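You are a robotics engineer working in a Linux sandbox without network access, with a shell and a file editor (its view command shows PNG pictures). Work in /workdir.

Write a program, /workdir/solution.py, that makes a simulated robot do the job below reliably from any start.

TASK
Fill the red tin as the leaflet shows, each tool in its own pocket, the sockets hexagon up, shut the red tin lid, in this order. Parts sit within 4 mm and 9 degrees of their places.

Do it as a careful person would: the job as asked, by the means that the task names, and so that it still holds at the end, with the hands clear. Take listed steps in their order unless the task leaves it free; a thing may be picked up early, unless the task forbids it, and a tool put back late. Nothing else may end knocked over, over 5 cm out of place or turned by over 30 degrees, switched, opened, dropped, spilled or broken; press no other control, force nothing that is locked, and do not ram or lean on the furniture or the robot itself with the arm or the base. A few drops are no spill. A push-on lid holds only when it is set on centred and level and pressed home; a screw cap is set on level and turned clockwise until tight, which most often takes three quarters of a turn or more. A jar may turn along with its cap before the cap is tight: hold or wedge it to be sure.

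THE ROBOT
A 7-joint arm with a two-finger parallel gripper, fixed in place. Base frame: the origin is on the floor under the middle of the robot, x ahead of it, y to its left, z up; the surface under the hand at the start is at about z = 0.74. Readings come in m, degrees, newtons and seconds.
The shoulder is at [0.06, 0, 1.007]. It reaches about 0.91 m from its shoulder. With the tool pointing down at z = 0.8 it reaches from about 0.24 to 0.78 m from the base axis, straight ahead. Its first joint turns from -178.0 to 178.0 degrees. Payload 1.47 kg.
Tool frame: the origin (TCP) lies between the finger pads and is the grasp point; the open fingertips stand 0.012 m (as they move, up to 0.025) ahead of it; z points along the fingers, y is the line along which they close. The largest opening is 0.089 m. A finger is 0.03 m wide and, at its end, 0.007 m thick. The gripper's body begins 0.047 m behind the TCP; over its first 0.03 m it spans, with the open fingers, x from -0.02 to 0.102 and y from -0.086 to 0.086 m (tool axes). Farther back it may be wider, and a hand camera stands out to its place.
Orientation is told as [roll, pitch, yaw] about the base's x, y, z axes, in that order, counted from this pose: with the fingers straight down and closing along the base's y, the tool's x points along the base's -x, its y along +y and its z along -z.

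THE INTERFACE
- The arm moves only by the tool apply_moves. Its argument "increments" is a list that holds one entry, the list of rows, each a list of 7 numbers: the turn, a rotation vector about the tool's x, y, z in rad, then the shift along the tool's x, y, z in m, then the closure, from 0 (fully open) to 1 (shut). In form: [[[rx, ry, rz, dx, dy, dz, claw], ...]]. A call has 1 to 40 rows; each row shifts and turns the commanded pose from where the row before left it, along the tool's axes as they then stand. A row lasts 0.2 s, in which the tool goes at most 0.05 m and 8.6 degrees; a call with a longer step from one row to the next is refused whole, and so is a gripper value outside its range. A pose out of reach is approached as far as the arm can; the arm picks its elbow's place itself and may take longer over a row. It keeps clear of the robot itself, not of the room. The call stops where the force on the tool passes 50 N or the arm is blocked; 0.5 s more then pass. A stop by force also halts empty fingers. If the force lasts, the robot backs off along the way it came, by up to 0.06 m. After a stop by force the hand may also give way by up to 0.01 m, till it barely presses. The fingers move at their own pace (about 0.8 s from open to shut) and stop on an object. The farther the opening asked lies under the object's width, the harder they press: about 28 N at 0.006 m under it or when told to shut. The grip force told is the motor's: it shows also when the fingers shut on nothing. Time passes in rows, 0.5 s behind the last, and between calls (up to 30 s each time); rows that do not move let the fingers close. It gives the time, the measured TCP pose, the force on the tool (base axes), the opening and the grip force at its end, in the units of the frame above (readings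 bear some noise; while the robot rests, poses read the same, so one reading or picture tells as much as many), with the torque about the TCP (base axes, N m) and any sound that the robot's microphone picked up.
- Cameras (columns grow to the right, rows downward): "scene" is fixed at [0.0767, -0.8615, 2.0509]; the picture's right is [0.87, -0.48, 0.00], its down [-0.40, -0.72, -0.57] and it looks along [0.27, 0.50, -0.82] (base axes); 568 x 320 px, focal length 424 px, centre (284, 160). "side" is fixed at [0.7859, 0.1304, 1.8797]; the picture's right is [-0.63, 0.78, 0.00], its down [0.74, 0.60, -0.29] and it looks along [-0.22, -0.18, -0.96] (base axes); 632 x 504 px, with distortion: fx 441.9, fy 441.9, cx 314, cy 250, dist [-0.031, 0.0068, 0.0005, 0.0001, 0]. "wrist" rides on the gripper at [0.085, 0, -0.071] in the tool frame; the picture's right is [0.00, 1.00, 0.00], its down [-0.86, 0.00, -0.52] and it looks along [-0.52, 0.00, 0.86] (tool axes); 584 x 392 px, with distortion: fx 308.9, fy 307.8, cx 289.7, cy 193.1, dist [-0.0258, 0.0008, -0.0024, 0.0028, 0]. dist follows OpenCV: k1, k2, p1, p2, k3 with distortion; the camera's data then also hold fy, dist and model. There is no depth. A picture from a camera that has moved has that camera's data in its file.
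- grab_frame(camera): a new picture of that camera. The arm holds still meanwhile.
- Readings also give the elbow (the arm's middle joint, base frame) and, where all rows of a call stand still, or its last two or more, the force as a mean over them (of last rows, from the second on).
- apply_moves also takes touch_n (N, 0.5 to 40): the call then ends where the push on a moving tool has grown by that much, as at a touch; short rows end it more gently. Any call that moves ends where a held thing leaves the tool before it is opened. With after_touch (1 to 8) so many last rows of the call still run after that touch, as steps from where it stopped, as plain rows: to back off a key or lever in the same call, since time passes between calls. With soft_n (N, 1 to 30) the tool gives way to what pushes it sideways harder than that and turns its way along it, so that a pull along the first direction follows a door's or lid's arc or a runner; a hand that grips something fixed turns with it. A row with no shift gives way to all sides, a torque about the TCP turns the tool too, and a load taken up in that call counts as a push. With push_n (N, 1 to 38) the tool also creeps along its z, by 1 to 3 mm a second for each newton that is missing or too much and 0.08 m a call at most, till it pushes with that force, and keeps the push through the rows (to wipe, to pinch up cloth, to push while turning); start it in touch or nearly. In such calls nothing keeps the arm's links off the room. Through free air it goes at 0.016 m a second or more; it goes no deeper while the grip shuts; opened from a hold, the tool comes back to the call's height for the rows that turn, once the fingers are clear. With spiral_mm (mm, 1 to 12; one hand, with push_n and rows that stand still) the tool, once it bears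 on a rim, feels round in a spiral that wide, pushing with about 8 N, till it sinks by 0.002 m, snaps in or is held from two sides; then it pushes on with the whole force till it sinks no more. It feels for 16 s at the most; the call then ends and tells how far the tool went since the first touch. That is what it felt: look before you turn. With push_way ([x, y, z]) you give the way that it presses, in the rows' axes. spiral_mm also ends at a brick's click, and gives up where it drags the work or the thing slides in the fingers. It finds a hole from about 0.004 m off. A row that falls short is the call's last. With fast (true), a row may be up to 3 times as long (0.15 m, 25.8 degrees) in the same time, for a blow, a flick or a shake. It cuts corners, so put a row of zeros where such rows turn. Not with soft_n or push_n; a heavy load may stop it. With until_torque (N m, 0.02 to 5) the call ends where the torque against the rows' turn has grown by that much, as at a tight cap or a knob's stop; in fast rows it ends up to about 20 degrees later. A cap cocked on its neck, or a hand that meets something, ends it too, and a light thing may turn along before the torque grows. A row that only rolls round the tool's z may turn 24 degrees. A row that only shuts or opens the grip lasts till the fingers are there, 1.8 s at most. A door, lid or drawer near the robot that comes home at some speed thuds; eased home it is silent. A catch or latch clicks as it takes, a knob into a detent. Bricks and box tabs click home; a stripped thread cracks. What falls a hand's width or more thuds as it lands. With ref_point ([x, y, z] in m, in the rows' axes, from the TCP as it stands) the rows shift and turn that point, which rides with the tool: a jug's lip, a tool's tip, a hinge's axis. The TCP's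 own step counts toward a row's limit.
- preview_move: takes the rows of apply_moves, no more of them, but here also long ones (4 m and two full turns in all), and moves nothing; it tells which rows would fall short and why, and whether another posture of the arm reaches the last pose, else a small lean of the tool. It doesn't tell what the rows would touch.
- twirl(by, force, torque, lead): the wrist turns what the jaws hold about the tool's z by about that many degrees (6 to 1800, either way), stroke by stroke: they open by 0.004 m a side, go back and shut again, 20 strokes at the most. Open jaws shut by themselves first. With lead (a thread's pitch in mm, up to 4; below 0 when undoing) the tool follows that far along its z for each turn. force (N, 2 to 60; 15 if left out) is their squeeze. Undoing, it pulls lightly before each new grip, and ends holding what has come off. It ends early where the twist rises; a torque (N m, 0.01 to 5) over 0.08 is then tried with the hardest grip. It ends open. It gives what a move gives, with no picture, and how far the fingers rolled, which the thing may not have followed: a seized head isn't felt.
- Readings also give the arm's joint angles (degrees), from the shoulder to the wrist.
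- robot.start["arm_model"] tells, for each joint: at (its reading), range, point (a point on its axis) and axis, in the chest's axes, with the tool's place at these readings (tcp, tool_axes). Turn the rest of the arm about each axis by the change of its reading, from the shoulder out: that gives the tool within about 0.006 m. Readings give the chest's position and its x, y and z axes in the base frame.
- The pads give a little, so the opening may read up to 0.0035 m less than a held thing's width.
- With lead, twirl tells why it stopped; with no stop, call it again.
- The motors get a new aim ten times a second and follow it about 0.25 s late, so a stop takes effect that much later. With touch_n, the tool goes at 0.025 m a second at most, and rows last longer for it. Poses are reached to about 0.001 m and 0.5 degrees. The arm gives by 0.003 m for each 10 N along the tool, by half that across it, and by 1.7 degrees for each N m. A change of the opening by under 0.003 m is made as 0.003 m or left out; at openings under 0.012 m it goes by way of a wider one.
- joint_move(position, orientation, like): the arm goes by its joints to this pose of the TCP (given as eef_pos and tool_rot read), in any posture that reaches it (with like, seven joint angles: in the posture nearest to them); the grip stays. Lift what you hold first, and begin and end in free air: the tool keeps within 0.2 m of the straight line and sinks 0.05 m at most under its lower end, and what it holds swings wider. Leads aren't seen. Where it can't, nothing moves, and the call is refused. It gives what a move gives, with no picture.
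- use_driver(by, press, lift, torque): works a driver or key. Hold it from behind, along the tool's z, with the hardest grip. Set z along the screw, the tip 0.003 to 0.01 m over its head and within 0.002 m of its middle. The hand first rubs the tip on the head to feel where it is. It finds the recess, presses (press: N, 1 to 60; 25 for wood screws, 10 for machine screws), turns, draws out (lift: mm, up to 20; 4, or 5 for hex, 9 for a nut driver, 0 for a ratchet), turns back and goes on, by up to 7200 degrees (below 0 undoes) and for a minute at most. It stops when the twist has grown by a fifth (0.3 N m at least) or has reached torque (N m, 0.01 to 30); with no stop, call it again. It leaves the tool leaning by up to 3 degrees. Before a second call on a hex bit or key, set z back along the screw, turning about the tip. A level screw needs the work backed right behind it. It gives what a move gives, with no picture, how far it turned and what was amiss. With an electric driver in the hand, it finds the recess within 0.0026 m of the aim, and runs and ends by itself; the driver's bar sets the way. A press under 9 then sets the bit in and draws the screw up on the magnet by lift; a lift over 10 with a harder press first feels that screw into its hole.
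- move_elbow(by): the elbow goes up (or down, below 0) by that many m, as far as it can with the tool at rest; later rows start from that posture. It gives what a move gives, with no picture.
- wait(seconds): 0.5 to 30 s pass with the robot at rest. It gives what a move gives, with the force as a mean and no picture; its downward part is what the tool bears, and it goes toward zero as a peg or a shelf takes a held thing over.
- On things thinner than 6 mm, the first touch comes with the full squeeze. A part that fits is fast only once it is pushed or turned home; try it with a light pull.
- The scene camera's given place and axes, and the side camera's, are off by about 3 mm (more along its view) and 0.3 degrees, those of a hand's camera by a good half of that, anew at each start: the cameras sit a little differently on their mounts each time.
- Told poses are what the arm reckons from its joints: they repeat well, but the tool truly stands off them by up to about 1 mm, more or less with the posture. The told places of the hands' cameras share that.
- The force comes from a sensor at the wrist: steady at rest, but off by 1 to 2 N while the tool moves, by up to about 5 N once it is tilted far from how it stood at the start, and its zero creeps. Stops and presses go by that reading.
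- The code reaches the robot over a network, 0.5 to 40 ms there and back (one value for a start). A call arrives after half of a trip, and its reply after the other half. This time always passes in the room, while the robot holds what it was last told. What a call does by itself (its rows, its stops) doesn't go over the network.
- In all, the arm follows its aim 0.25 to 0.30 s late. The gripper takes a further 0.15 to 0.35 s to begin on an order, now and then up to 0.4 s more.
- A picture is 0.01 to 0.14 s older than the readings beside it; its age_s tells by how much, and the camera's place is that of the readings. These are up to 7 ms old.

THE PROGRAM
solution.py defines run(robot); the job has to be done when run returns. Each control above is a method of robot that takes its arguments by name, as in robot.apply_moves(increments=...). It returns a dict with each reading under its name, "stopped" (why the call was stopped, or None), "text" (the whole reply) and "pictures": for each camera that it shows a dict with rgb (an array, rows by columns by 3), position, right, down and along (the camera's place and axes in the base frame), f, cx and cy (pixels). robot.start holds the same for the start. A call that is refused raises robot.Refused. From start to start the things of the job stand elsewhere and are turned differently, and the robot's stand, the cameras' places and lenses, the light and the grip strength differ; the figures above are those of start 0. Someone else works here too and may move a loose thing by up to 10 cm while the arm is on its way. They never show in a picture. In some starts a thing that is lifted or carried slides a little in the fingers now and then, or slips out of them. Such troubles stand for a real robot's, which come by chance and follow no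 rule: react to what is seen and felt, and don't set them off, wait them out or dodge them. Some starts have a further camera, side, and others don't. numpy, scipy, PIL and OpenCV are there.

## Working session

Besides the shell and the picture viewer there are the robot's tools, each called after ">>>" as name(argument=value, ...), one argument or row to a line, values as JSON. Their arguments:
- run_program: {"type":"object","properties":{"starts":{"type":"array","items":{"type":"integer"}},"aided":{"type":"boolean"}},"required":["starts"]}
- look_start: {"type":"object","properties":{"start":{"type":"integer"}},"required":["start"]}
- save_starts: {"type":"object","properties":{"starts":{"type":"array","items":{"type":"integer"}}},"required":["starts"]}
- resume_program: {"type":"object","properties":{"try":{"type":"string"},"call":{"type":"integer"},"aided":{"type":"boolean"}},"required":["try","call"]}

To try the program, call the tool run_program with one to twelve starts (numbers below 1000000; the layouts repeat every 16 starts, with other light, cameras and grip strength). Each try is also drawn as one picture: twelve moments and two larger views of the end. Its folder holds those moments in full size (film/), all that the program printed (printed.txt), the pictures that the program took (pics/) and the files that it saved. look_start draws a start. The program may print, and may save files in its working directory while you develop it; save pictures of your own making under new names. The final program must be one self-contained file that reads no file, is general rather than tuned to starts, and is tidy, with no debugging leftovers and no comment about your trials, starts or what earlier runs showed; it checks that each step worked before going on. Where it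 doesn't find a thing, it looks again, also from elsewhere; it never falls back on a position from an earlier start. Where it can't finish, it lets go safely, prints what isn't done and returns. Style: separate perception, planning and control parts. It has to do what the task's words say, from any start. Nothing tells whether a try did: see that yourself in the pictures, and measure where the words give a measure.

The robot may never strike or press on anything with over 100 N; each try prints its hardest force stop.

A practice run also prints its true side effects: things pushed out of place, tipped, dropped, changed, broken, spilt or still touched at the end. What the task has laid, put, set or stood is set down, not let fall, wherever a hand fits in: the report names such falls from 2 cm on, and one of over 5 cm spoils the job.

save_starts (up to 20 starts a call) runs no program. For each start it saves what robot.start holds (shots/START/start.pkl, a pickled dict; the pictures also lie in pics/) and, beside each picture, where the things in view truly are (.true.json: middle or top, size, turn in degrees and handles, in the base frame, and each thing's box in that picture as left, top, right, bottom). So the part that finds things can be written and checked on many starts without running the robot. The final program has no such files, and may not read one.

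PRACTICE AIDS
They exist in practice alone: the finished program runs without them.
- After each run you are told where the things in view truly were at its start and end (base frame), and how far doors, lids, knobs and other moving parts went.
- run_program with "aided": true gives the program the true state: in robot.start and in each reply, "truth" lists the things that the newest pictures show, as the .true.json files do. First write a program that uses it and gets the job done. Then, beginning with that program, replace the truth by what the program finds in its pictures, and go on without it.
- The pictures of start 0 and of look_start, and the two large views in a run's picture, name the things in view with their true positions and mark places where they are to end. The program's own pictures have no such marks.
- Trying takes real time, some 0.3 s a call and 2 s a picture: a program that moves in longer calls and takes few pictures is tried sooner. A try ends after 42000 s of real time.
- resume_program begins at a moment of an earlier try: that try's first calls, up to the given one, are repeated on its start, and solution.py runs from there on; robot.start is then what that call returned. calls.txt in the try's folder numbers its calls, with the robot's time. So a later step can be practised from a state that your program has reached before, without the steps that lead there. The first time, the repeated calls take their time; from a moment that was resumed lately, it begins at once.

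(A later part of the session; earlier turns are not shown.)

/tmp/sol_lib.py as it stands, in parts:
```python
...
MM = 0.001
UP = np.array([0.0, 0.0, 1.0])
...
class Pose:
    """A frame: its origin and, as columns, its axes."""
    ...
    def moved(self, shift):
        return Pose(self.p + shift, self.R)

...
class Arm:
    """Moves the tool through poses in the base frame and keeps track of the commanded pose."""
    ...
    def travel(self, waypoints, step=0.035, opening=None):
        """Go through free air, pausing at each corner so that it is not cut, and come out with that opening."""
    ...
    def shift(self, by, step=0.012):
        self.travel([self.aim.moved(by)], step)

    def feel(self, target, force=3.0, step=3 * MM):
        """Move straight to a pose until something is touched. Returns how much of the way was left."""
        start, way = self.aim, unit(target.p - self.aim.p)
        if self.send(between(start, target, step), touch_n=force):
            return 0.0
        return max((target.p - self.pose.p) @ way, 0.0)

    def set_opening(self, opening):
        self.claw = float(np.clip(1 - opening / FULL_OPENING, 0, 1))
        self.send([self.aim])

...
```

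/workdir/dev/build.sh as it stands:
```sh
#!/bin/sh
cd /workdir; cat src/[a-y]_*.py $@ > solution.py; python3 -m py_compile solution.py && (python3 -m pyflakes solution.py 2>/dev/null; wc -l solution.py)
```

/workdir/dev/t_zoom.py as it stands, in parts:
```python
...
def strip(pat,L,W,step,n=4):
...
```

View /tmp/o.png

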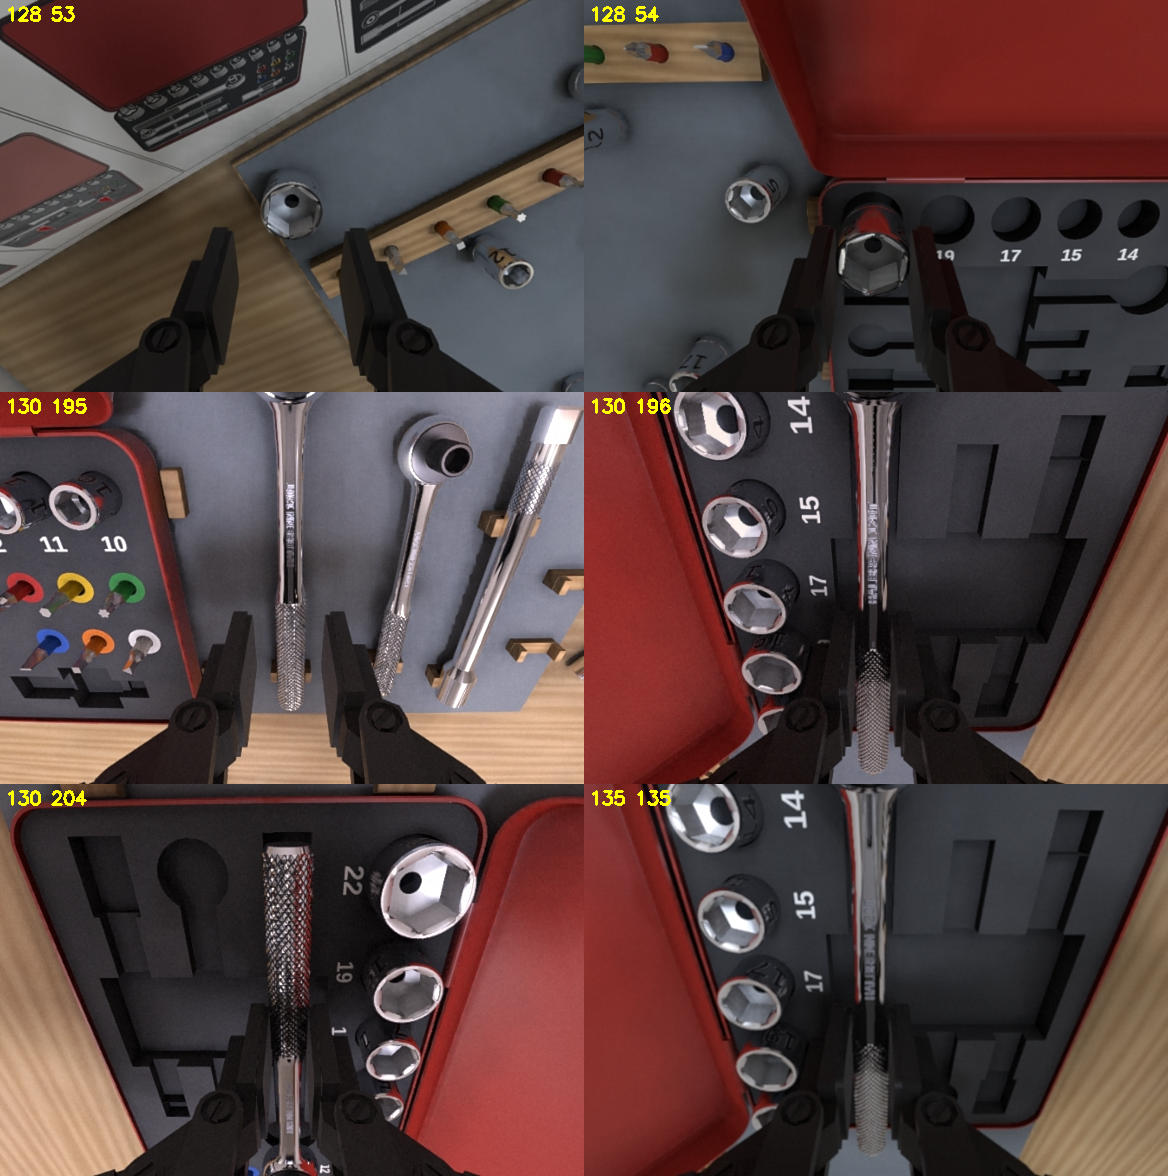

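```bash
cd /workdir && cat src/p_planning.py
```

```text
# ======================================================================================
# Planning: reach, clearance, grips and routes
# ======================================================================================

SHOULDER = np.array([0.06, 0.0, 1.007])
UPPER_ARM, FOREARM = np.array([0.0525, 0.293]), np.array([0.0775, 0.3425])     # offset, length
WRIST_OFFSET, WRIST_LENGTH, LONGEST_SPAN = 0.076, 0.247, 0.640
TRAVEL_W = 26 * MM          # hand and load travel above this level, over all that stands on the board
PICK_ROOM, RELEASE_ROOM = 12 * MM, 4 * MM      # how much wider than a part the fingers open
# How much wider than a part the fingers open, and how far askew they stand to it: from plain to awkward.
PICK_STYLES = ((PICK_ROOM, 0), (6 * MM, 0), (9 * MM, 7), (12 * MM, 14), (18 * MM, 25), (4 * MM, 0), (5 * MM, 7))
APPROACH, LIFT, ABOVE = 32 * MM, 30 * MM, 20 * MM      # straight stretches before and after a grip, and before a release
HOVER = 5 * MM              # the fingertips come in this high over a part that they are to drag


def posture(tools, spare=0.0):
    """For each tool pose: the joint angles with the elbow up, the wrist's place, and whether the arm gets there.

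    `spare` keeps that many degrees more from the postures in which the arm would swing its elbow aside.
    """
    p, R = np.array([t.p for t in tools]), np.array([t.R for t in tools])
    x, z = R[..., 0], R[..., 2]
    hub = p - WRIST_LENGTH * z - SHOULDER
    upper, fore, forearm = np.linalg.norm(UPPER_ARM), np.linalg.norm(FOREARM), unit(hub)
    for _ in range(6):
        side = unit(forearm - dot(forearm, z)[:, None] * z)
        wrist = hub - WRIST_OFFSET * side
        span, bearing = np.linalg.norm(wrist, axis=1), np.arctan2(wrist[:, 1], wrist[:, 0])
        lean = np.arccos(wrist[:, 2] / span)
        shoulder = lean - np.arccos(np.clip((upper ** 2 + span ** 2 - fore ** 2) / (2 * upper * span), -1, 1))
        slope = lean + np.arccos(np.clip((fore ** 2 + span ** 2 - upper ** 2) / (2 * fore * span), -1, 1))
        shoulder, slope = shoulder - np.arctan2(*UPPER_ARM), slope + np.arctan2(*FOREARM)
        forearm = np.column_stack([np.sin(slope) * np.cos(bearing), np.sin(slope) * np.sin(bearing), np.cos(slope)])
    across, bend = level_normal(wrist), unit(np.cross(forearm, z))
    joints = np.degrees(np.column_stack([
        bearing, shoulder, 0 * span, slope - shoulder,
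        np.arctan2(dot(np.cross(across, bend), forearm), dot(across, bend)),
        np.arccos(dot(forearm, z)), np.arctan2(dot(np.cross(side, x), z), dot(side, x))]))
    reached = ((span < LONGEST_SPAN) & (joints[:, 3] < 160 - spare) & (np.abs(joints[:, 4]) < 110 - spare)
               & (joints[:, 5] > 14 + spare) & (np.abs(joints[:, 6]) < 150))
    return joints, wrist + SHOULDER, reached


def yaw_within_limits(tool):
    """The tool's angles, with the yaw counted so that moving between two of them spares the last joint's stop."""
    yaw, pitch, roll = angles_of(tool.R)
    bearing = np.degrees(np.arctan2(tool.p[1], tool.p[0] - SHOULDER[0]))
    return np.array([bearing + (yaw - bearing) % 360, pitch, roll])


def between(start, end, step, degrees=7.0):
    """Poses on the way from start to end, the end included."""
    first, last = yaw_within_limits(start), yaw_within_limits(end)
    count = int(np.ceil(max(np.linalg.norm(end.p - start.p) / step, np.abs(last - first).sum() / degrees, 1)))
    return [Pose(start.p + share * (end.p - start.p), attitude(*(first + share * (last - first))))
            for share in np.arange(1, count + 1) / count]


def hand_balls(opening):
    """Balls (x, y, z, radius) in the tool's frame that make up the hand."""
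    tip, gap = fingertip_reach(opening) / MM, opening / 2 / MM
    finger = [(x, y, 0, 0) for x in np.linspace(-15, 15, 7) for y in (0, 7)]
    finger += [(x, 3.5, back, 3.7) for x in np.linspace(-11.5, 11.5, 5) for back in (4, 9)]
    finger += [(x, 6.5, back, 7) for x in (-8.5, 0, 8.5) for back in (17, 27)]
    finger += [(x, y, back, r) for x in (-6, 6) for y, back, r in ((12, 41, 13), (26, 61, 16))]
    balls = [(x, side * (gap + y), tip - back, r) for x, y, back, r in finger for side in (-1, 1)]
    balls += [(0, side * y, z, r) for side in (-1, 1) for y, z, r in ((gap / 2 + 30, -65, 22), (20, -100, 38))]
    balls += [(-16, 0, -100, 38), (0, 0, -140, 42), (0, 0, -190, 42), (0, 0, -240, 48)]
    balls += [(91, 0, -81, 29), (62, 0, -118, 16)]
    return np.array(balls) * MM


def load_balls(held):
    """Balls in the tool's frame around a held part, whose pose is given in that frame."""
    balls = []
    for solid in part_solids(held):
        length, radius = solid.half[:2]
        inset = max(length - radius / 2, 0)
        for along in np.linspace(-inset, inset, int(length / 0.008) + 2):
            balls.append([*solid.frame.point((along, 0, 0)), radius])
    return np.array(balls)


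class Scene:
    """What the hand has to keep clear of."""

    def __init__(self, tin, parts=(), fittings=(), lid_angle=LID_OPEN):
        self.tin = tin
        (u0, u1, v0, v1), (u, v) = TROUGH, TIN_HALF
        self.floors = [Solid.between(tin, (-1, -1, TABLE_W - 0.1), (1, 1, TABLE_W)), board_solid(tin),
                       Solid.between(tin, (-u, -v, BOARD_W), (u, v, TROUGH_W))]
        self.floors += [Solid.between(tin, (a, c, BOARD_W), (b, d, 0))
                        for a, b, c, d in ((-u, u0, -v, v), (u1, u, -v, v), (-u, u, -v, v0), (-u, u, v1, v))]
        self.floors += [Solid.between(tin, (a, c, BOARD_W), (b, d, RIM_W)) for a, b, c, d in (
            (-u, 2 * MM - u, -v, v), (u - 2 * MM, u, -v, v), (-u, u, -v, 2 * MM - v), (-u, u, v - 2 * MM, v))]
        self.lid = lid_solid(tin, lid_angle)
        self.floors.append(Solid.between(tin, (u - 2 * MM, -v, BOARD_W), (u + 0.02, v, RIM_W + 1.5 * MM)))     # the hinge
        lid_face = Solid.between(lid_frame(tin, lid_angle), (-LID_LENGTH - 0.012, -v - 0.004, -2 * MM), (-0.015, v + 0.004, 0.026))
        self.tall = [lid_face, leaflet_solid(tin).grown(8 * MM),
                     Solid.between(tin, (-1, WALL_V, -1), (1, 1, 1)), Solid.between(tin, (WALL_U, -1, -1), (1, 1, 1))]
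        self.things = [solid.grown(1.5 * MM) for part in parts for solid in part_solids(part)]
        self.things += [fitting.grown(0 if is_rack(fitting) else 1.5 * MM) for fitting in fittings]
        self.travel_level = max([tin.p[2] + TRAVEL_W] + [solid.corners()[:, 2].max() + 2 * MM for solid in self.things])

    @staticmethod
    def gap(solids, tools, balls):
        """The least distance between the solids and the balls carried through these tool poses."""
        centres = np.concatenate([tool.point(balls[:, :3]) for tool in tools])
        radii = np.tile(balls[:, 3], len(tools))
        low, high, least = (centres - radii[:, None]).min(0), (centres + radii[:, None]).max(0), 0.02
        for solid in solids:
            extent = np.abs(solid.frame.R) @ solid.half + least
            if np.all(solid.frame.p - extent < high) and np.all(solid.frame.p + extent > low):
                least = min(least, (solid.distance(centres) - radii).min())
        return least

    def room(self, tools, opening):
        """The hand's distance from things in these poses, the tall ones counting as nearer; negative if it touches."""
        balls = hand_balls(opening)
        if self.gap(self.floors, tools, balls) < 0.3 * MM:
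            return -1.0
        return min(self.gap(self.things, tools, balls), 0.6 * self.gap(self.tall, tools, balls))

    def passable(self, tools, balls):
        _, wrists, reached = posture(tools)
        wrist_balls = np.column_stack([wrists, np.full(len(wrists), 0.06)])
        return (reached.all() and self.gap(self.tall, tools, balls) > 3 * MM
                and self.gap(self.tall + self.things, [Pose(np.zeros(3), np.eye(3))], wrist_balls) > 0)

    def route(self, start, goal, opening, held=None):
        """Waypoints from start to goal: up, across as low as is safe, and down. None if there is no way."""
        balls = hand_balls(opening) if held is None else np.vstack([hand_balls(opening), load_balls(held)])
        turning = [start] + between(start, Pose(goal.p, goal.R), step=1.0, degrees=15)
        hang = max(-(balls[:, :3] @ tool.R[2] - balls[:, 3]).min() for tool in turning)
        lowest = self.travel_level + hang
        v_start, v_goal = self.tin.local([start.p, goal.p])[:, 1]

        def front(v, attitude_of):
            return Pose(self.tin.point((-0.05, np.clip(v, -0.3, 0.3), 0)), attitude_of.R)

        middle = (v_start + v_goal) / 2
        detours = ([], [front(middle, turning[len(turning) // 2])],
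                   [front(v_start, start), front(v_goal, goal)],
                   [front(v_start, start), front(middle, start), front(middle, goal), front(v_goal, goal)])
        for level, detour in product(lowest + np.array([0, 0.02, 0.05, 0.09, 0.13]), detours):
            ends = [Pose(np.r_[t.p[:2], max(t.p[2], level)], t.R) for t in (start, goal)]
            height = max(level, min(start.p[2], goal.p[2]))
            stops = [ends[0]] + [Pose(np.r_[t.p[:2], height], t.R) for t in detour] + [ends[1]]
            way = [tool for a, b in zip(stops, stops[1:]) for tool in between(a, b, 0.015, 10)]
            rises = between(start, ends[0], 0.02)[1:] + between(goal, ends[1], 0.02)
            if self.passable(way[1:] + rises, balls):
                return stops + [goal]
        return None

    def lookout(self, target, direction, distance, near):
        """A tool pose close to `near` whose camera sees the target from that direction, or None."""
        if self.lid.grown(12 * MM).met_by(target, direction[None])[0]:
            return None
        options = [attitude(yaw, pitch) for yaw in range(0, 360, 15) for pitch in (0, 10, 20, 30, 40, 50)]
        tools = [Pose(target + distance * direction - R @ CAMERA_MOUNT, R) for R in options]
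        off_centre = angle_between(-direction @ np.array(options), unit(CAMERA_LOOKS + (0.08, 0, 0)))
        swing = np.array([np.abs(yaw_within_limits(t) - yaw_within_limits(near)).sum() for t in tools])
        usable = posture(tools, spare=14)[2] & (off_centre < 24)
        ranked = sorted(np.flatnonzero(usable), key=lambda index: off_centre[index] + swing[index] / 5)
        return next((tools[index] for index in ranked if self.room([tools[index]], FULL_OPENING) > 8 * MM), None)

    def bare_places(self, part, axes):
        """Poses with these axes in which a part would rest on bare, level ground in easy reach, the nearest first."""
        spots = plane_grid(self.tin, (-0.23, 0.2), (-0.48, 0.5), 0.02).reshape(-1, 3)
        spots = spots[np.abs(np.linalg.norm(spots[:, :2] - SHOULDER[:2], axis=1) - 0.48) < 0.11]
        along = np.linspace(-1, 1, 7)[:, None, None] * part.kind.half_length * axes[0] * (1, 1, 0)
        levels = floor_level(self.tin.local(spots + along + 0.035 * circle(8)[:, None, None]))
        spots = spots + np.outer(levels[0, 0], UP)
        room = np.min([solid.distance(spots + along) for solid in self.things + self.tall + [tin_solid(self.tin)]], axis=(0, 1))
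        spots, taken = spots[(room > 0.04) & (np.ptp(levels, axis=(0, 1)) == 0)], []
        for spot in spots[np.argsort(np.linalg.norm(spots - part.pose.p, axis=1))]:
            if len(taken) < 10 and all(np.linalg.norm(spot - other) > 0.05 for other in taken):
                taken.append(spot)
                yield from (Pose.along(spot + UP * (part.kind.half_length if axis[2] > 0.8 else part.kind.radius), axis) for axis in axes)


@dataclass(frozen=True, eq=False)
class Hold:
    """The tool's pose in a part's frame, and the opening with which it holds the part."""
    tool: Pose
    width: float

    @staticmethod
    def askew(width, slant, along, beyond):
        """`slant` is 0 for fingers that come along the axis from its upper end, and +-90 from the side.

        The middle of the fingertips lies at `along` on the axis and `beyond` past it.
        """
        sin, cos = np.sin(np.radians(slant)), np.cos(np.radians(slant))
        axes = np.column_stack([(sin, 0, cos), (0, 1, 0), (-cos, 0, sin)])
        return Hold(Pose(np.array([along, 0, np.sign(slant) * beyond]) - fingertip_reach(width) * axes[:, 2], axes), width)


def corner_drop(slant):
    """How far a pad's corner leads its middle when the pad is that much askew."""
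    return PAD_HALF * abs(np.sin(np.radians(slant)))


def end_holds(kind, buried, slants=(0, 6, 12, 18), beyonds=(0,)):
    """From above on a standing part, the pads' corners keeping clear of that much of its foot."""
    foot, top = kind.body[0, :2]
    places = [(slant, foot + buried + above + corner_drop(slant), beyond)
              for beyond in beyonds for slant in slants for above in (3 * MM, 5 * MM, 9 * MM)]
    return [Hold.askew(kind.grip_width, side * slant, along, beyond) for slant, along, beyond in places
            if top - along > 0.17 * (top - foot) for side in ((-1, 1) if slant else (1,))]


def side_holds(kind, places):
    """From above on a lying part, at these places along it and at several depths."""
    depths = (kind.radius - 1.5 * MM,) if kind.upright else (5 * MM, 3.5 * MM, 2.4 * MM)
    holds = []
    for along, depth, lean, side in product(places, depths, (0, -6, 6, -12, 12, -22, 22), (-1, 1)):
        width = 2 * max(radius for start, end, radius in kind.body if start < along + PAD_HALF and end > along - PAD_HALF)
        if depth - corner_drop(lean) > (0 if kind.upright else 1.5 * MM):
            holds.append(Hold.askew(width, side * (90 + lean), along, depth - corner_drop(lean)))
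    return holds


def leaning_holds(kind):
    """On a lying socket or bit from either end, the pads' lower corners reaching down to the floor."""
    return [Hold.askew(kind.grip_width, side * (90 - end * lean), kind.body[0, :2].mean() + end * (6 * MM - corner_drop(90 - lean)),
                       kind.radius - 1.2 * MM - corner_drop(lean)) for lean in (14, 28, 42) for end in (1, -1) for side in (-1, 1)]


def lengthwise_holds(kind):
    """From above on a short lying part, with a finger at each of its ends."""
    width, axes = 2 * kind.half_length, attitude(90)
    return [Hold(Pose(np.array([0, aside, fingertip_reach(width) - depth]), axes @ turn(UP, yaw)), width)
            for aside in np.array([0, -6, 6, -10, 10, -12.5, 12.5]) * MM for yaw in (0, 180)
            for depth in (kind.radius - 1.5 * MM, 3.5 * MM) if width + PICK_ROOM < FULL_OPENING]


def corner_holds(kind):
    """Askew, so that the pads clear the floor both when the part lies and when it stands."""
    slants = (-30, 30, -60, 60, -38, 38, -52, 52) if kind.family == "socket" else (-30, 30)
    return [Hold.askew(kind.grip_width, slant, 2 * MM - kind.half_length + corner_drop(slant),
                       kind.radius - 1.2 * MM - corner_drop(90 - slant)) for slant in slants]


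@dataclass(frozen=True)
class Transfer:
    """Where the tool takes a part, where it leaves it, and where the part then is."""
    part: Part
    width: float
    opening: float
    pick: Pose
    place: Pose
    goal: Pose
    to_seat: bool


def tool_options(scene, kind, pose, hold, room_wanted, steepest, twist=0):
    """The workable tool poses for one hold, spun about the part's axis, each with its cost.

    With a twist, the pads stand that much askew to the part and square it up as they close.
    """
    if abs(pose.x[2]) > 0.8:
        spins = np.arange(0, 360, 15) + angles_of(scene.tin.R @ FINGERS_DOWN)[0]
    else:
        spins = np.add.outer([0, 180], [0] if kind.head else [0, -5, 5, -10, 10, -17, 17, -25, 25]).ravel()
    pivot = np.array([hold.tool.point((0, 0, fingertip_reach(hold.width) - 7 * MM))[0], 0, 0])
    tools = [pose @ Pose(pivot, turn((1, 0, 0), spin) @ turn(UP, askew)) @ hold.tool.moved(-pivot)
             for spin in spins for askew in {twist, -twist}]
    options = []
    for tool, joints, reached in zip(tools, *posture(tools)[::2]):
        lean = angle_between(tool.z, -UP)
        if not reached or lean > steepest or scene.room([tool], hold.width) <= 0:
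            continue
        way = [tool] + [tool.moved(share * APPROACH * back) for back in (-tool.z, UP) for share in (0.5, 1)]
        room = scene.room(way, hold.width + room_wanted) if posture(way + [tool.moved(UP * 0.05)])[2].all() else -1
        if room > 0:
            strain = (max(abs(joints[6]) - 110, 0) + max(abs(joints[4]) - 70, 0) + max(30 - joints[5], 0)) / 10
            options.append((tool, lean / 3 + max(12 - room / MM, 0) + strain))
    return options


def find_transfer(scene, start, failed_grips, room, twist, part, holds, goals, steepest):
    """The best way to bring a part to the first goal that one of the holds can serve; with no goals, to its seat.

    A long tool may be left a few millimetres above its seat where the foam has no room for the fingers.
    """
    kind, to_seat = part.kind, goals is None
    drops = (0, 3 * MM, 5 * MM, 7 * MM) if to_seat and not kind.upright else (0,)
    picks = {hold: tool_options(scene, kind, part.pose, hold, room, steepest, twist) for hold in holds}
    picks = {hold: options for hold, options in picks.items() if options}

    @cache
    def approachable(pick, width):
        return scene.route(start, pick.moved(-pick.z * APPROACH), width + room) is not None

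    def candidates(hold, goal):
        for drop in drops:
            places = tool_options(scene, kind, goal.moved(UP * drop), hold, RELEASE_ROOM, steepest)
            for pick, pick_cost in picks[hold]:
                tried = sum(abs(pick.y @ grip.y) > 0.85 and pick.z @ grip.z > 0.98 for grip in failed_grips)
                pick_angles = yaw_within_limits(pick)
                for place, place_cost in places:
                    yaw, _, roll = np.abs(pick_angles - angles_at(place))
                    cost = holds.index(hold) / 8 + drop / MM + pick_cost + place_cost + roll / 3 + 15 * tried
                    yield (cost + yaw / (3 if kind.family == "bit" else 60),
                           Transfer(part, hold.width, hold.width + room, pick, place, goal.moved(UP * drop), to_seat))
            if places:
                return

    angles_at = cache(yaw_within_limits)
    for goal in () if not picks else [scene.tin @ kind.seat] if to_seat else goals:
        ranked = sorted((candidate for hold in picks for candidate in candidates(hold, goal)), key=lambda pair: pair[0])
        for transfer in islice((transfer for _, transfer in ranked if approachable(transfer.pick, transfer.width)), 12):
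            held = gripped(kind, transfer.pick.inverse() @ part.pose)
            if scene.route(transfer.pick.moved(UP * LIFT), transfer.place.moved(UP * ABOVE), transfer.width, held):
                return transfer
    return None


def plan_step(scene, start, part, failed_grips=()):
    """The next transfer for a part: into its seat if that can be done, else to a bare place where it is better off."""
    kind = part.kind
    standing = list(scene.bare_places(part, [UP]))
    lying = list(scene.bare_places(part, [scene.tin.y, -scene.tin.y]))
    loose = end_holds(kind, kind.sink if kind.family == "bit" else 7 * MM, (0, 10, 20, 30, 40), (0, -7 * MM))

    def can_be_stood(pose):
        return any(tool_options(scene, kind, pose, hold, PICK_ROOM, 65) for hold in corner_holds(kind))

    if not kind.upright:
        anywhere = [along for along in kind.grip_at + np.array([0, -10, 10, -20, 20, 30, 40]) * MM
                    if along < (kind.head[0] - kind.head[1] - PAD_HALF if kind.head else kind.half_length)]
        ways = [(part, side_holds(kind, [kind.grip_at]), None, 35), (part, side_holds(kind, anywhere), lying, 45),
                (part, lengthwise_holds(kind), lying, 45)]
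    elif not part.fallen:
        ways = [(part, end_holds(kind, kind.sink), None, 40), (part, loose, standing, 45)]
    elif not part.standing:
        lying = list(filter(can_be_stood, lying))
        ways = [(part, corner_holds(kind), standing, 65), (part, side_holds(kind, np.array([0, -8, 8, -14, 14, -20]) * MM), lying, 45),
                (part, leaning_holds(kind), lying, 50), (part, lengthwise_holds(kind), lying, 45)]
    else:
        lying = [pose for pose in lying if can_be_stood(Pose.along(pose.p, -pose.x))]
        ways = [(part.reversed(), corner_holds(kind), lying, 65), (part.reversed(), loose, standing, 45)]
    transfers = (find_transfer(scene, start, failed_grips, room, twist, *way)
                 for room, twist in PICK_STYLES if kind.upright or not twist for way in ways)
    return next(filter(None, transfers), None)


def open_pulls(scene, part):
    """Shifts that slide a lying part to where it can be gripped; first those along its axis, since it rolls across it."""
    kind, axis = part.kind, unit(part.pose.x * (1, 1, 0))
    ball = np.array([[*part.pose.p + UP * MM, kind.radius - 1.5 * MM]])
    holds = side_holds(kind, [kind.grip_at])[:2] + lengthwise_holds(kind)[::3]

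    def room_after(pull):
        return scene.gap(scene.things + scene.tall, [Pose(pull, np.eye(3))], ball)

    for askew, length in product((0, 25, 50, 80), (0.025, 0.05, 0.1)):
        ways = [length * turn(UP, angle) @ axis for angle in {askew, -askew, 180 + askew, 180 - askew}]
        for pull in sorted(ways, key=room_after, reverse=True):
            slide = [Pose(share * pull, np.eye(3)) for share in np.linspace(0.2, 1, 17)]
            end = scene.tin.local(part.pose.p + pull)
            rest = Pose.along(scene.tin.point((*end[:2], floor_level(end) + kind.radius)), axis)
            if (scene.gap(scene.things + scene.floors + scene.tall, slide, ball) > 0
                    and any(tool_options(scene, kind, rest, hold, PICK_ROOM, 45) for hold in holds)):
                yield pull


def fingertip_poses(spot, leans, yaws):
    """Poses of the closed fingers with their end face, or its lowest edge, on a spot."""
    for (pitch, roll), yaw in product(leans, yaws):
        axes = attitude(yaw, pitch, roll)
        lowest = -np.sign(np.round(axes[2], 3)) * (PAD_HALF, FINGER_END, 0) + (0, 0, fingertip_reach(0))
        for aside in product((0,) if pitch else (0, -11 * MM, 11 * MM), (0,) if roll else (0, -4 * MM, 4 * MM)):
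            yield Pose(spot - axes @ (lowest + (*aside, 0)), axes)


def plan_drag(scene, start, part):
    """Where the closed fingertips press on a lying part that cannot be gripped, and the pull that frees it; or None.

    From a groove of the foam, an edge of the fingertips draws it into the trough.
    """
    tin, (first, last, radius) = scene.tin, max(part.kind.body, key=lambda piece: piece[1] - piece[0])
    top = tin.local(part.pose.point(((first + last) / 2, 0, 0)) + UP * radius)
    if top[2] < floor_level(top) + 1.5 * MM:
        way = TROUGH[2:].mean() - top[1]
        pulls = [tin.y * way] if abs(way) > 6 * MM else []
        top = (top[0], top[1] + np.sign(way) * 9 * MM, 1 * MM)
        leans, yaws = product([0], (35, -35, 25, -25, 15, -15)), (90, 270)
    else:
        pulls = open_pulls(scene, part)
        leans, yaws = sorted(product((0, 20, -20, 35, 55), (0, 20, -20, 45, -45)), key=np.linalg.norm), range(0, 360, 15)
    tools = list(fingertip_poses(tin.point(top), leans, angles_of(tin.R @ FINGERS_DOWN)[0] + np.array(yaws)))
    tools = [tool for tool, reached in zip(tools, posture(tools)[2]) if reached and scene.room([tool], 0) > 0]
    for pull in pulls if tools else ():
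        for clearance, tool in product((2 * MM, 0), tools):
            way = [tool.moved(share * pull + back) for share in np.linspace(0, 1, 9)
                   for back in (0, UP * HOVER - tool.z * APPROACH / 2, UP * HOVER - tool.z * APPROACH)]
            if scene.room(way, 0) > clearance and posture(way)[2].all() and scene.route(start, way[2], 0):
                return tool, pull
    return None


def gripped(kind, pose):
    """A part, given in the tool's frame, once the closing fingers have squared it up between them."""
    axis = pose.x * ((0, 1, 0) if abs(pose.x[1]) > 0.8 else (1, 0, 1))
    return Part(kind, Pose.along(pose.p * (1, 0, 1), axis))


def refuges(scene, tool, part, opening):
    """Tool poses, turned as now, that would set the held part on bare ground."""
    for goal in scene.bare_places(part, [UP if part.standing else part.pose.x]):
        place = tool.moved(goal.p - part.pose.p)
        if scene.route(tool, place.moved(UP * ABOVE), opening, Part(part.kind, tool.inverse() @ part.pose)):
            yield place


def search_offsets(kind, seat):
    """Where to try for a pocket, one after the other: a spiral for round pockets, mostly along for long ones."""
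    if kind.upright:
        return [0.5 * MM * np.sqrt(count) * turn(UP, 137.5 * count)[:, 0] for count in range(22)]
    steps = ((0, 0), (1.2, 0), (-1.2, 0), (2.4, 0), (-2.4, 0), (0, 1), (0, -1), (3.6, 0), (-3.6, 0), (5, 0), (-5, 0))
    return [(along * seat.x + across * seat.y) * MM for along, across in steps]


def sight_lines(ahead, bearings, slope=0.65):
    """Directions to look from, in order of preference: at these bearings from a level direction, then steeper ones."""
    sides = [turn(UP, bearing) @ ahead for bearing in bearings]
    return [unit(UP + lean * side) for lean in (slope, slope / 2) for side in sides] + [UP]


def lid_swing(tin, start, end):
    """Tool poses that swing the lid by its tab, with one clear of it at either end, or None.

    The tab is held in that corner of the pads which points along the lid half way through the swing.
    """
    middle = (start + end) / 2
    pad_x, best_pitch = (-10.5 * MM, 129 - middle) if middle > 70 else (12 * MM, 43 - middle)
    steps = [(start, 0.03)] + [(angle, 0) for angle in np.linspace(start, end, int(abs(start - end) / 2.5) + 2)] + [(end, 0.03)]
    for more in (0, -6, 6, -12, 12):
        axes = tin.R @ attitude(180, best_pitch + more)
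        tools = [Pose(lid_frame(tin, angle).point(TAB - (out, 0, 0)) - axes @ (pad_x, 0, 21 * MM), axes) for angle, out in steps]
        if posture(tools)[2].all():
            return tools
    return None
```

```bash
cd /workdir && cat > dev/taps.py <<'E'
import glob,re,sys,collections
want=sys.argv[1]
for d in sorted(sum((glob.glob(f'runs/{r}_*') for r in sys.argv[2:]),[])):
    try: L=[l[3:].strip() for l in open(d+'/log.txt') if l.startswith('##')]
    except: continue
    cur=None;out=[]
    for l in L:
        if l.startswith('plan_step'):
            if cur: out.append(cur)
            cur=None
            if 'SEAT' in l and want in l: cur=[re.sub(r'\s+',' ',re.search(r'pick (.*) w ',l).group(1))]
        elif cur is not None:
            if l.startswith('lower short'): cur.append(l.split()[2])
            elif l.startswith('confirm'): cur.append(re.sub(r'\s+',' ',l[l.index('['):l.index(']')+1])+(' e'+re.sub(r'\s+',' ',re.search(r' e (\[.*?\])',l).group(1)) if ' e [' in l else ''))
            elif l.startswith('relocate'): cur.append('R'+re.sub(r'\s+',' ',l[13:]))
            elif l.startswith('SETBACK'): cur.append('SB')
    if cur: out.append(cur)
    for c in out: print(d[5:],' '.join(c).replace('. ',' ').replace('.]',']'))
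E
python3 dev/taps.py 'large ratchet' 018 019 020 021 024 | cut -c1-210
```

```text
018_start68 [180 -0 0] place [90 -0 0] [ 25.1 -199.3 -5.2] e[-1 1.1 -7.4] R[ 0.5 0.5 -0.7] 0.6
018_start71 [180 -0 0] place [90 0 0] [ 25.1 -199.6 -4.8] e[-1.1 0.6 -6.7] R[-0 0.5 -0.5] 0.5
018_start75 [180 -0 0] place [90 -0 0] [ 25 -199.4 -6.1] e[-0.3 1 -7.9] R[ 0.1 1 -0.5] 1.9
019_start82 [180 -0 0] place [90 0 0] [ 25.4 -199.6 -5.8] e[-0.3 0.5 -7.7] R[-0.9 0.4 -1 ] -2.1
019_start85 [180 0 -0] place [90 0 0] [ 25 -199.6 -5 ] e[-1 0 -6.9] R[ 0.1 0.7 -1 ] -3.9
019_start87 [180 -0 0] place [90 -0 0] [ 26 -199.2 -5.1] e[-0.4 0.7 -6.9] SB
019_start87 [175 1 -0] place [90 -0 0] [ 8.6 -176.2 -8.2] e[ 0.3 -1.3 -6.9] R[ 0.2 0.8 -0.5] -2.2
020_start105 [180 -0 0] place [90 0 0] [ 25 -199.5 -5.3] e[-0.9 0.7 -6.8] R[ 0.1 0.2 -0.9] -2.3
020_start108 [180 -0 0] place [90 0 0] [ 25.6 -199.5 -5.3] e[-0.4 0.1 -7.2] R[-0.9 0.3 -0.9] -4.6
020_start111 [180 -0 0] place [90 -0 0] [ 25.6 -199.4 -5.7] e[-0.3 0.4 -7.6] R[ 0.1 0.7 -1.1] -1.1
020_start96 [180 -0 0] place [90 0 0] [ 24.7 -199.6 -5.2] e[-1.5 0.4 -7.2] R[-0 0.4 -1.1] -0.9
020_start99 [180 -0 0] place [90 -0 0] [ 25.3 -199.9 -5.5] e[-1.1 0.3 -7.7] R[ 0.2 0.1 -0.6] -0.6
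021_start112 [180 0 -0] place [90 0 0] [ 25.3 -199.6 -5.9] e[-0.1 0.6 -6.7] R[-0.2 0.3 -0.9] 3.8 -0.2
021_start113 [180 -0 0] place [90 0 0] [ 25.2 -199.8 -4.7] e[-1.3 0.4 -6.9] R[ 0.3 0.2 -0.2] 6.7 4.0 6.7 5.7 7.2 2.8 6.8 5.6 7.8 3.3 7.8 6.8 SB 0.3
021_start113 [90 -0 0] place [90 0 0] [-209.3 -120.7 -22.2] e[-0.8 0.8 -7.3] R[ 0.2 0.5 -0.5] 1.1
021_start115 [180 -0 0] place [90 0 0] [ 25.3 -199.8 -5.2] e[-1.3 0 -7.2] R[ 0.2 0.6 -0.4] 0.5
021_start118 [-180 -0 0] place [90 0 0] [ 25.2 -199.7 -5.5] e[-0.9 0.6 -7.5] R[ 0.8 0.6 -0.6] 0.1
021_start120 [177 6 0] place [90 6 0] [ 51.6 -179.6 -10.2] e[ 0 1.2 -5.8] R[-0.2 -0.1 -0.3] 0.3
021_start122 [180 -0 0] place [90 -0 0] [ 25 -199.7 -5.6] e[-1.3 0.4 -6.8] R[-0 0.3 -0.5] -0.3
021_start125 [180 -0 0] place [90 0 0] [ 24.9 -199.7 -5.4] e[-0.5 0.9 -7.2] R[-0 0.5 -0.7] 0.4
021_start126 [180 0 -0] place [90 0 0] [ 25.4 -199.7 -5.6] e[-0.3 0 -6.9] R[ 0.3 0 -1.1] 0.5
024_start128 [180 -0 0] place [90 0 0] [ 25 -199.7 -4.7] SB
024_start128 [179 -0 0] place [90 0 0] [ 26.1 -199.4 -5.2] R[ 0.3 0.6 -0.6] 0.4
024_start129 [180 -0 0] place [90 -0 0] [ 25.2 -199.9 -5.1] R[ 0.1 0.7 -0.6] 0.9
024_start130 [180 -0 0] place [90 -0 0] [ 25.7 -199.7 -5.1] R[-0.1 0.6 -0.5] 10.5 8.9 6.2 5.9 8.1 6.2 5.8 7.8 10.4 10.6 9.6 6.4 SB 1.0
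024_start130 [-90 0 -0] place [-90 0 0] [-149.5 40.3 -22.3] R[ 0.4 -0.2 0.5] 3.8 1.9 7.0 5.0 5.6 1.9 4.7 4.4 5.3 8.4 8.1 3.1 SB 0.1
024_start130 [-90 0 -0] place [-90 0 0] [-150.2 39.5 -22.3] R[ 0.6 -0.2 0.4] 0.1
024_start131 [180 -0 0] place [90 -0 0] [ 24.7 -200 -4.8] R[-0.2 0 -0.7] 1.3
024_start132 [180 -0 0] place [90 -0 0] [ 25.5 -199.7 -5.5] R[ 0.3 0.1 -0.6] 3.4 2.2 7.1 2.6 7.2 0.4
024_start133 [180 -0 0] place [90 0 0] [ 24.9 -199.6 -5 ] R[ 0.3 0.4 -0.7] 1.0
024_start134 [180 -0 0] place [90 -0 0] [ 25.3 -199.1 -4.9] R[ 0.3 0.2 -0.6] 1.1
024_start135 [180 -0 0] place [90 -0 0] [ 24.7 -199.8 -4.7] R[ 0.1 0.8 -1.1] 3.8 3.8 7.4 7.5 7.4 5.2 4.2 4.1 7.6 4.2 8.5 3.5 SB 0.5
024_start135 [-90 0 -0] place [-90 0 0] [-150 -61.1 -22.2] R[ 0.6 0.8 -0 ] 0.1
```

```bash
cd /workdir && awk '/SEAT large ratchet/{c++} c==1' runs/024_start135/log.txt | head -42 | cut -c1-200
```

```text
## plan_step SEAT large ratchet pick [180.  -0.   0.] place [90. -0.  0.] w 15.0 o 27.0 goal [14.1 43.1 -1. ] 
482 apply 1  t 865.2 [0.6084, -0.2793, 0.8675] [0.2, 0.0, 180.0] F [-0.4, -0.1, -0.1] w 0.0886 0.1 [-33, 34, 8, 87, -6, 59, -24]  
483 apply 1  t 866.8 [0.6084, -0.2793, 0.8675] [0.2, 0.0, 180.0] F [-0.4, -0.1, -0.1] w 0.0269 0.0 [-33, 34, 8, 87, -6, 59, -24]  
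484 apply 5  t 868.3 [0.5591, -0.2807, 0.8166] [0.2, 0.0, 180.0] F [-0.3, 0.1, 0.3] w 0.0269 0.1 [-36, 30, 8, 103, -5, 48, -26]  
485 pic 134 largeratc_pickup
## confirm large ratchet [  24.7 -199.8   -4.7] ax [1.0, -0.0, -0.0]  
486 apply 9 {'touch_n': 3.0} t 871.0 [0.5596, -0.2809, 0.7838] [0.2, -0.1, 180.0] F [-0.4, 0.2, 0.2] w 0.0269 0.1 [-36, 33, 7, 103, -6, 44, -25]  
487 apply 1  t 872.4 [0.5597, -0.2809, 0.784] [0.2, 0.0, 179.7] F [-0.3, 0.6, 0.2] w 0.0147 22.2 [-36, 33, 7, 103, -6, 44, -25]  
488 apply 5  t 873.9 [0.5597, -0.2808, 0.8136] [0.2, -0.2, 179.7] F [-0.2, 0.1, -2.5] w 0.0147 22.5 [-36, 30, 7, 102, -5, 48, -26]  
489 apply 22  t 878.8 [0.5691, -0.0175, 0.8074] [0.0, 0.2, 90.2] F [-0.4, 0.1, -2.4] w 0.0147 23.3 [-9, 21, 8, 119, -4, 41, 91]  
490 pic 135 largeratc_insert
## relocate_tin [ 0.1  0.8 -1.1] 
491 apply 3  t 880.0 [0.5696, -0.0171, 0.7994] [0.0, 0.2, 90.2] F [-0.5, 0.3, -2.4] w 0.0147 23.1 [-9, 22, 8, 119, -5, 40, 91]  
492 apply 8 {'touch_n': 3.0} t 881.8 [0.5694, -0.0169, 0.7905] [0.0, 0.5, 90.0] F [-0.6, -0.2, -2.2] w 0.0147 22.9 [-9, 23, 7, 119, -5, 38, 92] stopped in row 6: the force on the tool changed by as mu
## lower short 3.8 
493 apply 3  t 882.9 [0.5698, -0.0182, 0.7992] [-0.2, -0.1, 90.0] F [-0.4, 0.2, -2.6] w 0.0147 22.7 [-9, 22, 8, 119, -4, 39, 91]  
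494 apply 8 {'touch_n': 3.0} t 884.6 [0.5698, -0.0181, 0.7905] [-0.1, -0.2, 90.0] F [-0.4, 0.0, -2.0] w 0.0147 22.9 [-9, 23, 7, 119, -4, 38, 91] stopped in row 6: the force on the tool changed by as m
## lower short 3.8 
495 apply 3  t 885.8 [0.5696, -0.0156, 0.7991] [-0.2, -0.2, 90.1] F [-0.5, -0.2, -2.6] w 0.0147 22.7 [-9, 22, 8, 119, -4, 39, 91]  
496 apply 7 {'touch_n': 3.0} t 887.2 [0.5691, -0.0149, 0.7941] [0.0, -0.3, 90.2] F [-0.2, 0.4, -2.1] w 0.0147 22.7 [-9, 22, 7, 119, -4, 39, 91] stopped in row 4: the force on the tool changed by as mu
## lower short 7.4 
497 apply 3  t 888.3 [0.5694, -0.0196, 0.799] [0.3, 0.0, 90.1] F [-0.4, -0.2, -2.6] w 0.0147 22.8 [-9, 22, 7, 119, -4, 40, 91]  
498 apply 7 {'touch_n': 3.0} t 889.7 [0.5698, -0.019, 0.7942] [0.3, 0.0, 90.1] F [-0.3, 1.7, -2.1] w 0.0147 23.0 [-9, 22, 7, 119, -4, 39, 91] stopped in row 4: the force on the tool changed by as much
## lower short 7.5 
499 apply 3  t 890.8 [0.5693, -0.0159, 0.799] [-0.2, 0.1, 90.1] F [-0.3, -0.1, -2.4] w 0.0147 22.8 [-9, 22, 7, 119, -4, 39, 91]  
500 apply 7 {'touch_n': 3.0} t 892.1 [0.5697, -0.0147, 0.7941] [-0.2, 0.1, 90.1] F [-0.5, 0.2, -2.1] w 0.0147 23.0 [-8, 22, 7, 119, -4, 39, 91] stopped in row 4: the force on the tool changed by as mu
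## lower short 7.4 
501 apply 3  t 893.3 [0.5704, -0.017, 0.7996] [-0.2, 0.1, 90.1] F [-0.2, -0.2, -2.4] w 0.0147 22.6 [-9, 22, 7, 119, -4, 40, 91]  
502 apply 8 {'touch_n': 3.0} t 895.0 [0.5707, -0.0169, 0.7919] [-0.2, 0.4, 90.0] F [-0.3, -0.1, -2.3] w 0.0147 22.7 [-8, 22, 7, 119, -5, 38, 92] stopped in row 6: the force on the tool changed by as m
## lower short 5.2 
503 apply 3  t 896.1 [0.5683, -0.0176, 0.7995] [0.1, -0.5, 90.0] F [-0.3, -0.1, -2.2] w 0.0147 22.7 [-9, 21, 7, 119, -3, 40, 90]  
504 apply 8 {'touch_n': 3.0} t 897.9 [0.5684, -0.0171, 0.7909] [0.0, -0.2, 90.2] F [-0.1, -0.2, -1.6] w 0.0147 23.0 [-9, 22, 7, 119, -4, 38, 90] stopped in row 6: the force on the tool changed by as m
## lower short 4.2 
505 apply 3  t 899.0 [0.5686, -0.0206, 0.7994] [0.2, 0.0, 90.1] F [-0.3, 0.1, -2.4] w 0.0147 23.3 [-9, 22, 7, 119, -4, 40, 90]  
506 apply 8 {'touch_n': 3.0} t 900.8 [0.5697, -0.0202, 0.7908] [0.2, 0.1, 90.1] F [-0.7, 0.9, -1.2] w 0.0147 22.9 [-8, 23, 6, 119, -4, 39, 91] stopped in row 6: the force on the tool changed by as muc
## lower short 4.1 
507 apply 3  t 902.0 [0.5691, -0.0137, 0.799] [0.2, 0.0, 90.1] F [-0.3, 0.1, -2.5] w 0.0147 23.1 [-8, 22, 7, 119, -4, 40, 91]  
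508 apply 7 {'touch_n': 3.0} t 903.4 [0.5697, -0.0138, 0.7943] [0.2, 0.0, 90.1] F [-0.1, -0.1, -2.2] w 0.0147 23.0 [-8, 22, 6, 119, -4, 39, 91] stopped in row 4: the force on the tool changed by as mu
## lower short 7.6 
509 apply 3  t 904.5 [0.5686, -0.0213, 0.799] [-0.3, -0.1, 90.1] F [-0.4, 0.2, -2.2] w 0.0147 23.0 [-9, 21, 6, 119, -4, 39, 90]  
510 apply 7 {'touch_n': 3.0} t 906.1 [0.5694, -0.021, 0.7909] [-0.2, 0.0, 90.1] F [-0.3, 0.5, -1.5] w 0.0147 22.7 [-8, 22, 6, 119, -4, 38, 90] stopped in row 6: the force on the tool changed by as muc
## lower short 4.2 
```

```bash
cd /workdir && sed -n 486,493p runs/024_start135/calls.txt | cut -c1-200; cat > dev/ratest.py <<'E'


def run(robot):
    np.set_printoptions(precision=2,suppress=True,linewidth=200)
    arm=Arm(robot); arm.claw=1.0
    def tell(tag):
        r=arm.reading
        for cam in ('wrist','scene'):
            d=robot.grab_frame(camera=cam)
        T=[t for t in d['truth'] if 'large' in t['name']]
        print(tag,r['eef_pos'],r['tool_rot'],'F',r['contact_force'],'T',r['wrist_torque'],[{k:v for k,v in t.items() if k in('centre','yaw','tilt','size','axes')} for t in T])
    tell('above')
    print([t for t in robot.grab_frame(camera='wrist')['truth'] if 'large' in t['name'] or t['name']=='red tin'])
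    R=arm.aim.R
    place=Pose(np.array([0.5696,-0.0171,0.7867]),R)
    arm.travel([place.moved(UP*0.0125)],0.012); tell('low')
    arm.feel(place.moved(-UP*5*MM),3,2.5*MM); tell('tap')
    arm.feel(place.moved(-UP*2*MM),6,2*MM); tell('press6')
    arm.feel(place.moved(-UP*2*MM),12,2*MM); tell('press12')
    arm.set_opening(0.019); tell('open')
    arm.shift(UP*0.035); tell('up')
E
dev/build.sh dev/ratest.py
```

```text
486 871.0 s apply_moves
487 872.4 s apply_moves
488 873.9 s apply_moves
489 878.8 s apply_moves
490 878.8 s grab_frame
491 880.0 s apply_moves
492 881.8 s apply_moves
493 882.9 s apply_moves
2053 solution.py
```

>>> resume_program(
  try="024_start135",
  call=489,
  aided=true,
)

```text
start 135: the program ran to its end; ended at 887 s after 21 calls; force stops 0; side effects: none; picture: runs/025_start135/film.png
truly, at the start (base frame, m): twenty-two millimetre chrome socket middle [0.612, 0.208, 0.767], turned -54.0 degrees; nineteen millimetre chrome socket middle [0.538, 0.21, 0.767], turned 92.0 degrees; seventeen millimetre chrome socket middle [0.552, 0.266, 0.767], turned 83.0 degrees; fifteen millimetre chrome socket middle [0.749, 0.083, 0.767], turned 15.0 degrees; fourteen millimetre chrome socket middle [0.446, 0.283, 0.755], turned -30.0 degrees; thirteen millimetre chrome socket middle [0.434, -0.031, 0.755], turned 144.0 degrees; twelve millimetre chrome socket middle [0.75, 0.173, 0.767], turned 23.0 degrees; eleven millimetre chrome socket middle [0.583, 0.096, 0.767], turned -32.0 degrees; ten millimetre chrome socket middle [0.484, 0.3, 0.755], turned -120.0 degrees; red cross bit middle [0.692, 0.133, 0.769], turned -90.0 degrees; yellow hex bit middle [0.692, 0.253, 0.769], turned -90.0 degrees; green star bit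 middle [0.692, 0.163, 0.769], turned -90.0 degrees; blue flat bit middle [0.692, 0.103, 0.769], turned -90.0 degrees; orange square bit middle [0.692, 0.193, 0.769], turned -90.0 degrees; white triangle bit middle [0.692, 0.223, 0.769], turned -90.0 degrees; large knurled ratchet middle [0.581, -0.282, 0.771], turned 0.0 degrees
truly, at the end (base frame, m): twenty-two millimetre chrome socket middle [0.613, 0.038, 0.772], turned -54.0 degrees; nineteen millimetre chrome socket middle [0.613, 0.0, 0.772], turned 94.0 degrees; seventeen millimetre chrome socket middle [0.613, -0.035, 0.772], turned 83.0 degrees; fifteen millimetre chrome socket middle [0.612, -0.067, 0.772], turned 15.0 degrees; fourteen millimetre chrome socket middle [0.613, -0.098, 0.772], turned 15.0 degrees; thirteen millimetre chrome socket middle [0.613, -0.127, 0.772], turned 144.0 degrees; twelve millimetre chrome socket middle [0.613, -0.154, 0.772], turned 39.0 degrees; eleven millimetre chrome socket middle [0.612, -0.182, 0.772], turned -62.0 degrees; ten millimetre chrome socket middle [0.612, -0.208, 0.772], turned -120.0 degrees; large knurled ratchet middle [0.569, -0.04, 0.778], turned -90.0 degrees; small knurled ratchet middle [0.569, -0.334, 0.772], turned 0.0 degrees; long chrome extension middle [0.567, -0.376, 0.765], turned 0.0 degrees; short chrome extension middle [0.524, -0.458, 0.754], turned 137.0 degrees; red tin lid middle [0.703, -0.082, 0.822], turned to 130.0 degrees (shut 0.0, open 130.0); red tin middle [0.555, -0.082, 0.762], turned -90.0 degrees; grey work board middle [0.617, -0.082, 0.752], turned -90.0 degrees
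truly, parts that move: red tin lid turns from 0 (shut) to 130 (open) degrees: 130 at the start, 130 to 130 on the way, 130 at the end
above [0.5691, -0.0177, 0.8071] [0.0, 0.2, 90.2] F [-0.4, 0.1, -2.4] T [0.04, -0.03, 0.01] [{'centre': [0.569, -0.04, 0.795], 'size': [0.185, 0.032, 0.028], 'yaw': -90.0, 'tilt': 0}]
[{'name': 'large knurled ratchet', 'centre': [0.569, -0.04, 0.795], 'size': [0.185, 0.032, 0.028], 'yaw': -90.0, 'tilt': 0, 'foot_top_z': [0.78, 0.809]}, {'name': 'red tin', 'centre': [0.555, -0.082, 0.762], 'size': [0.292, 0.16, 0.02], 'yaw': -90.0, 'tilt': 0, 'foot_top_z': [0.752, 0.772]}]
low [0.5699, -0.0167, 0.7998] [0.0, 0.2, 90.2] F [-0.8, 0.3, -2.2] T [0.01, -0.08, 0.01] [{'centre': [0.57, -0.039, 0.787], 'size': [0.185, 0.032, 0.028], 'yaw': -90.0, 'tilt': 0}]
tap [0.5697, -0.0168, 0.7898] [0.0, 0.6, 90.2] F [0.0, 0.1, -1.9] T [0.03, -0.02, 0.03] [{'centre': [0.569, -0.039, 0.778], 'size': [0.185, 0.032, 0.028], 'yaw': -90.0, 'tilt': 2}]
press6 [0.5697, -0.017, 0.7897] [-0.2, 0.3, 90.2] F [-0.1, 0.3, -1.8] T [-0.02, -0.02, 0.02] [{'centre': [0.569, -0.04, 0.778], 'size': [0.185, 0.032, 0.028], 'yaw': -90.0, 'tilt': 2}]
press12 [0.5699, -0.0172, 0.7896] [0.2, 0.2, 90.1] F [-5.1, 0.2, 7.7] T [-0.09, 0.05, -0.01] [{'centre': [0.569, -0.04, 0.778], 'size': [0.185, 0.032, 0.028], 'yaw': -90.0, 'tilt': 2}]
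open [0.5696, -0.0171, 0.7897] [0.3, 0.1, 90.1] F [-1.3, 0.0, 0.1] T [-0.03, 0.02, 0.02] [{'centre': [0.569, -0.04, 0.778], 'size': [0.185, 0.032, 0.028], 'yaw': -90.0, 'tilt': 2}]
up [0.5695, -0.0171, 0.8201] [0.2, 0.1, 90.1] F [-0.3, 0.3, -0.2] T [-0.06, -0.01, 0.0] [{'centre': [0.569, -0.04, 0.778], 'size': [0.185, 0.032, 0.028], 'yaw': -90.0, 'tilt': 2}]
```

```bash
cd /workdir && ls runs/025_start135/pics | grep png | tr '\n' ' '; python3 - <<'E'
import glob,cv2,numpy as np
f=sorted(glob.glob('runs/025_start135/pics/*wrist.png'))
ims=[cv2.resize(cv2.imread(x),None,fx=1.4,fy=1.4,interpolation=cv2.INTER_CUBIC) for x in (f[-6],f[-5],f[-2],f[-1])]
o=np.vstack([np.hstack(ims[:2]),np.hstack(ims[2:])]); o=(255*(o/255.)**0.6).astype(np.uint8); cv2.imwrite('/tmp/o.png',o)
E
```

```text
539_wrist.png 540_scene.png 541_wrist.png 543_wrist.png 544_scene.png 546_wrist.png 547_scene.png 549_wrist.png 550_scene.png 552_wrist.png 553_scene.png 555_wrist.png 556_scene.png 558_wrist.png 559_scene.png 
```

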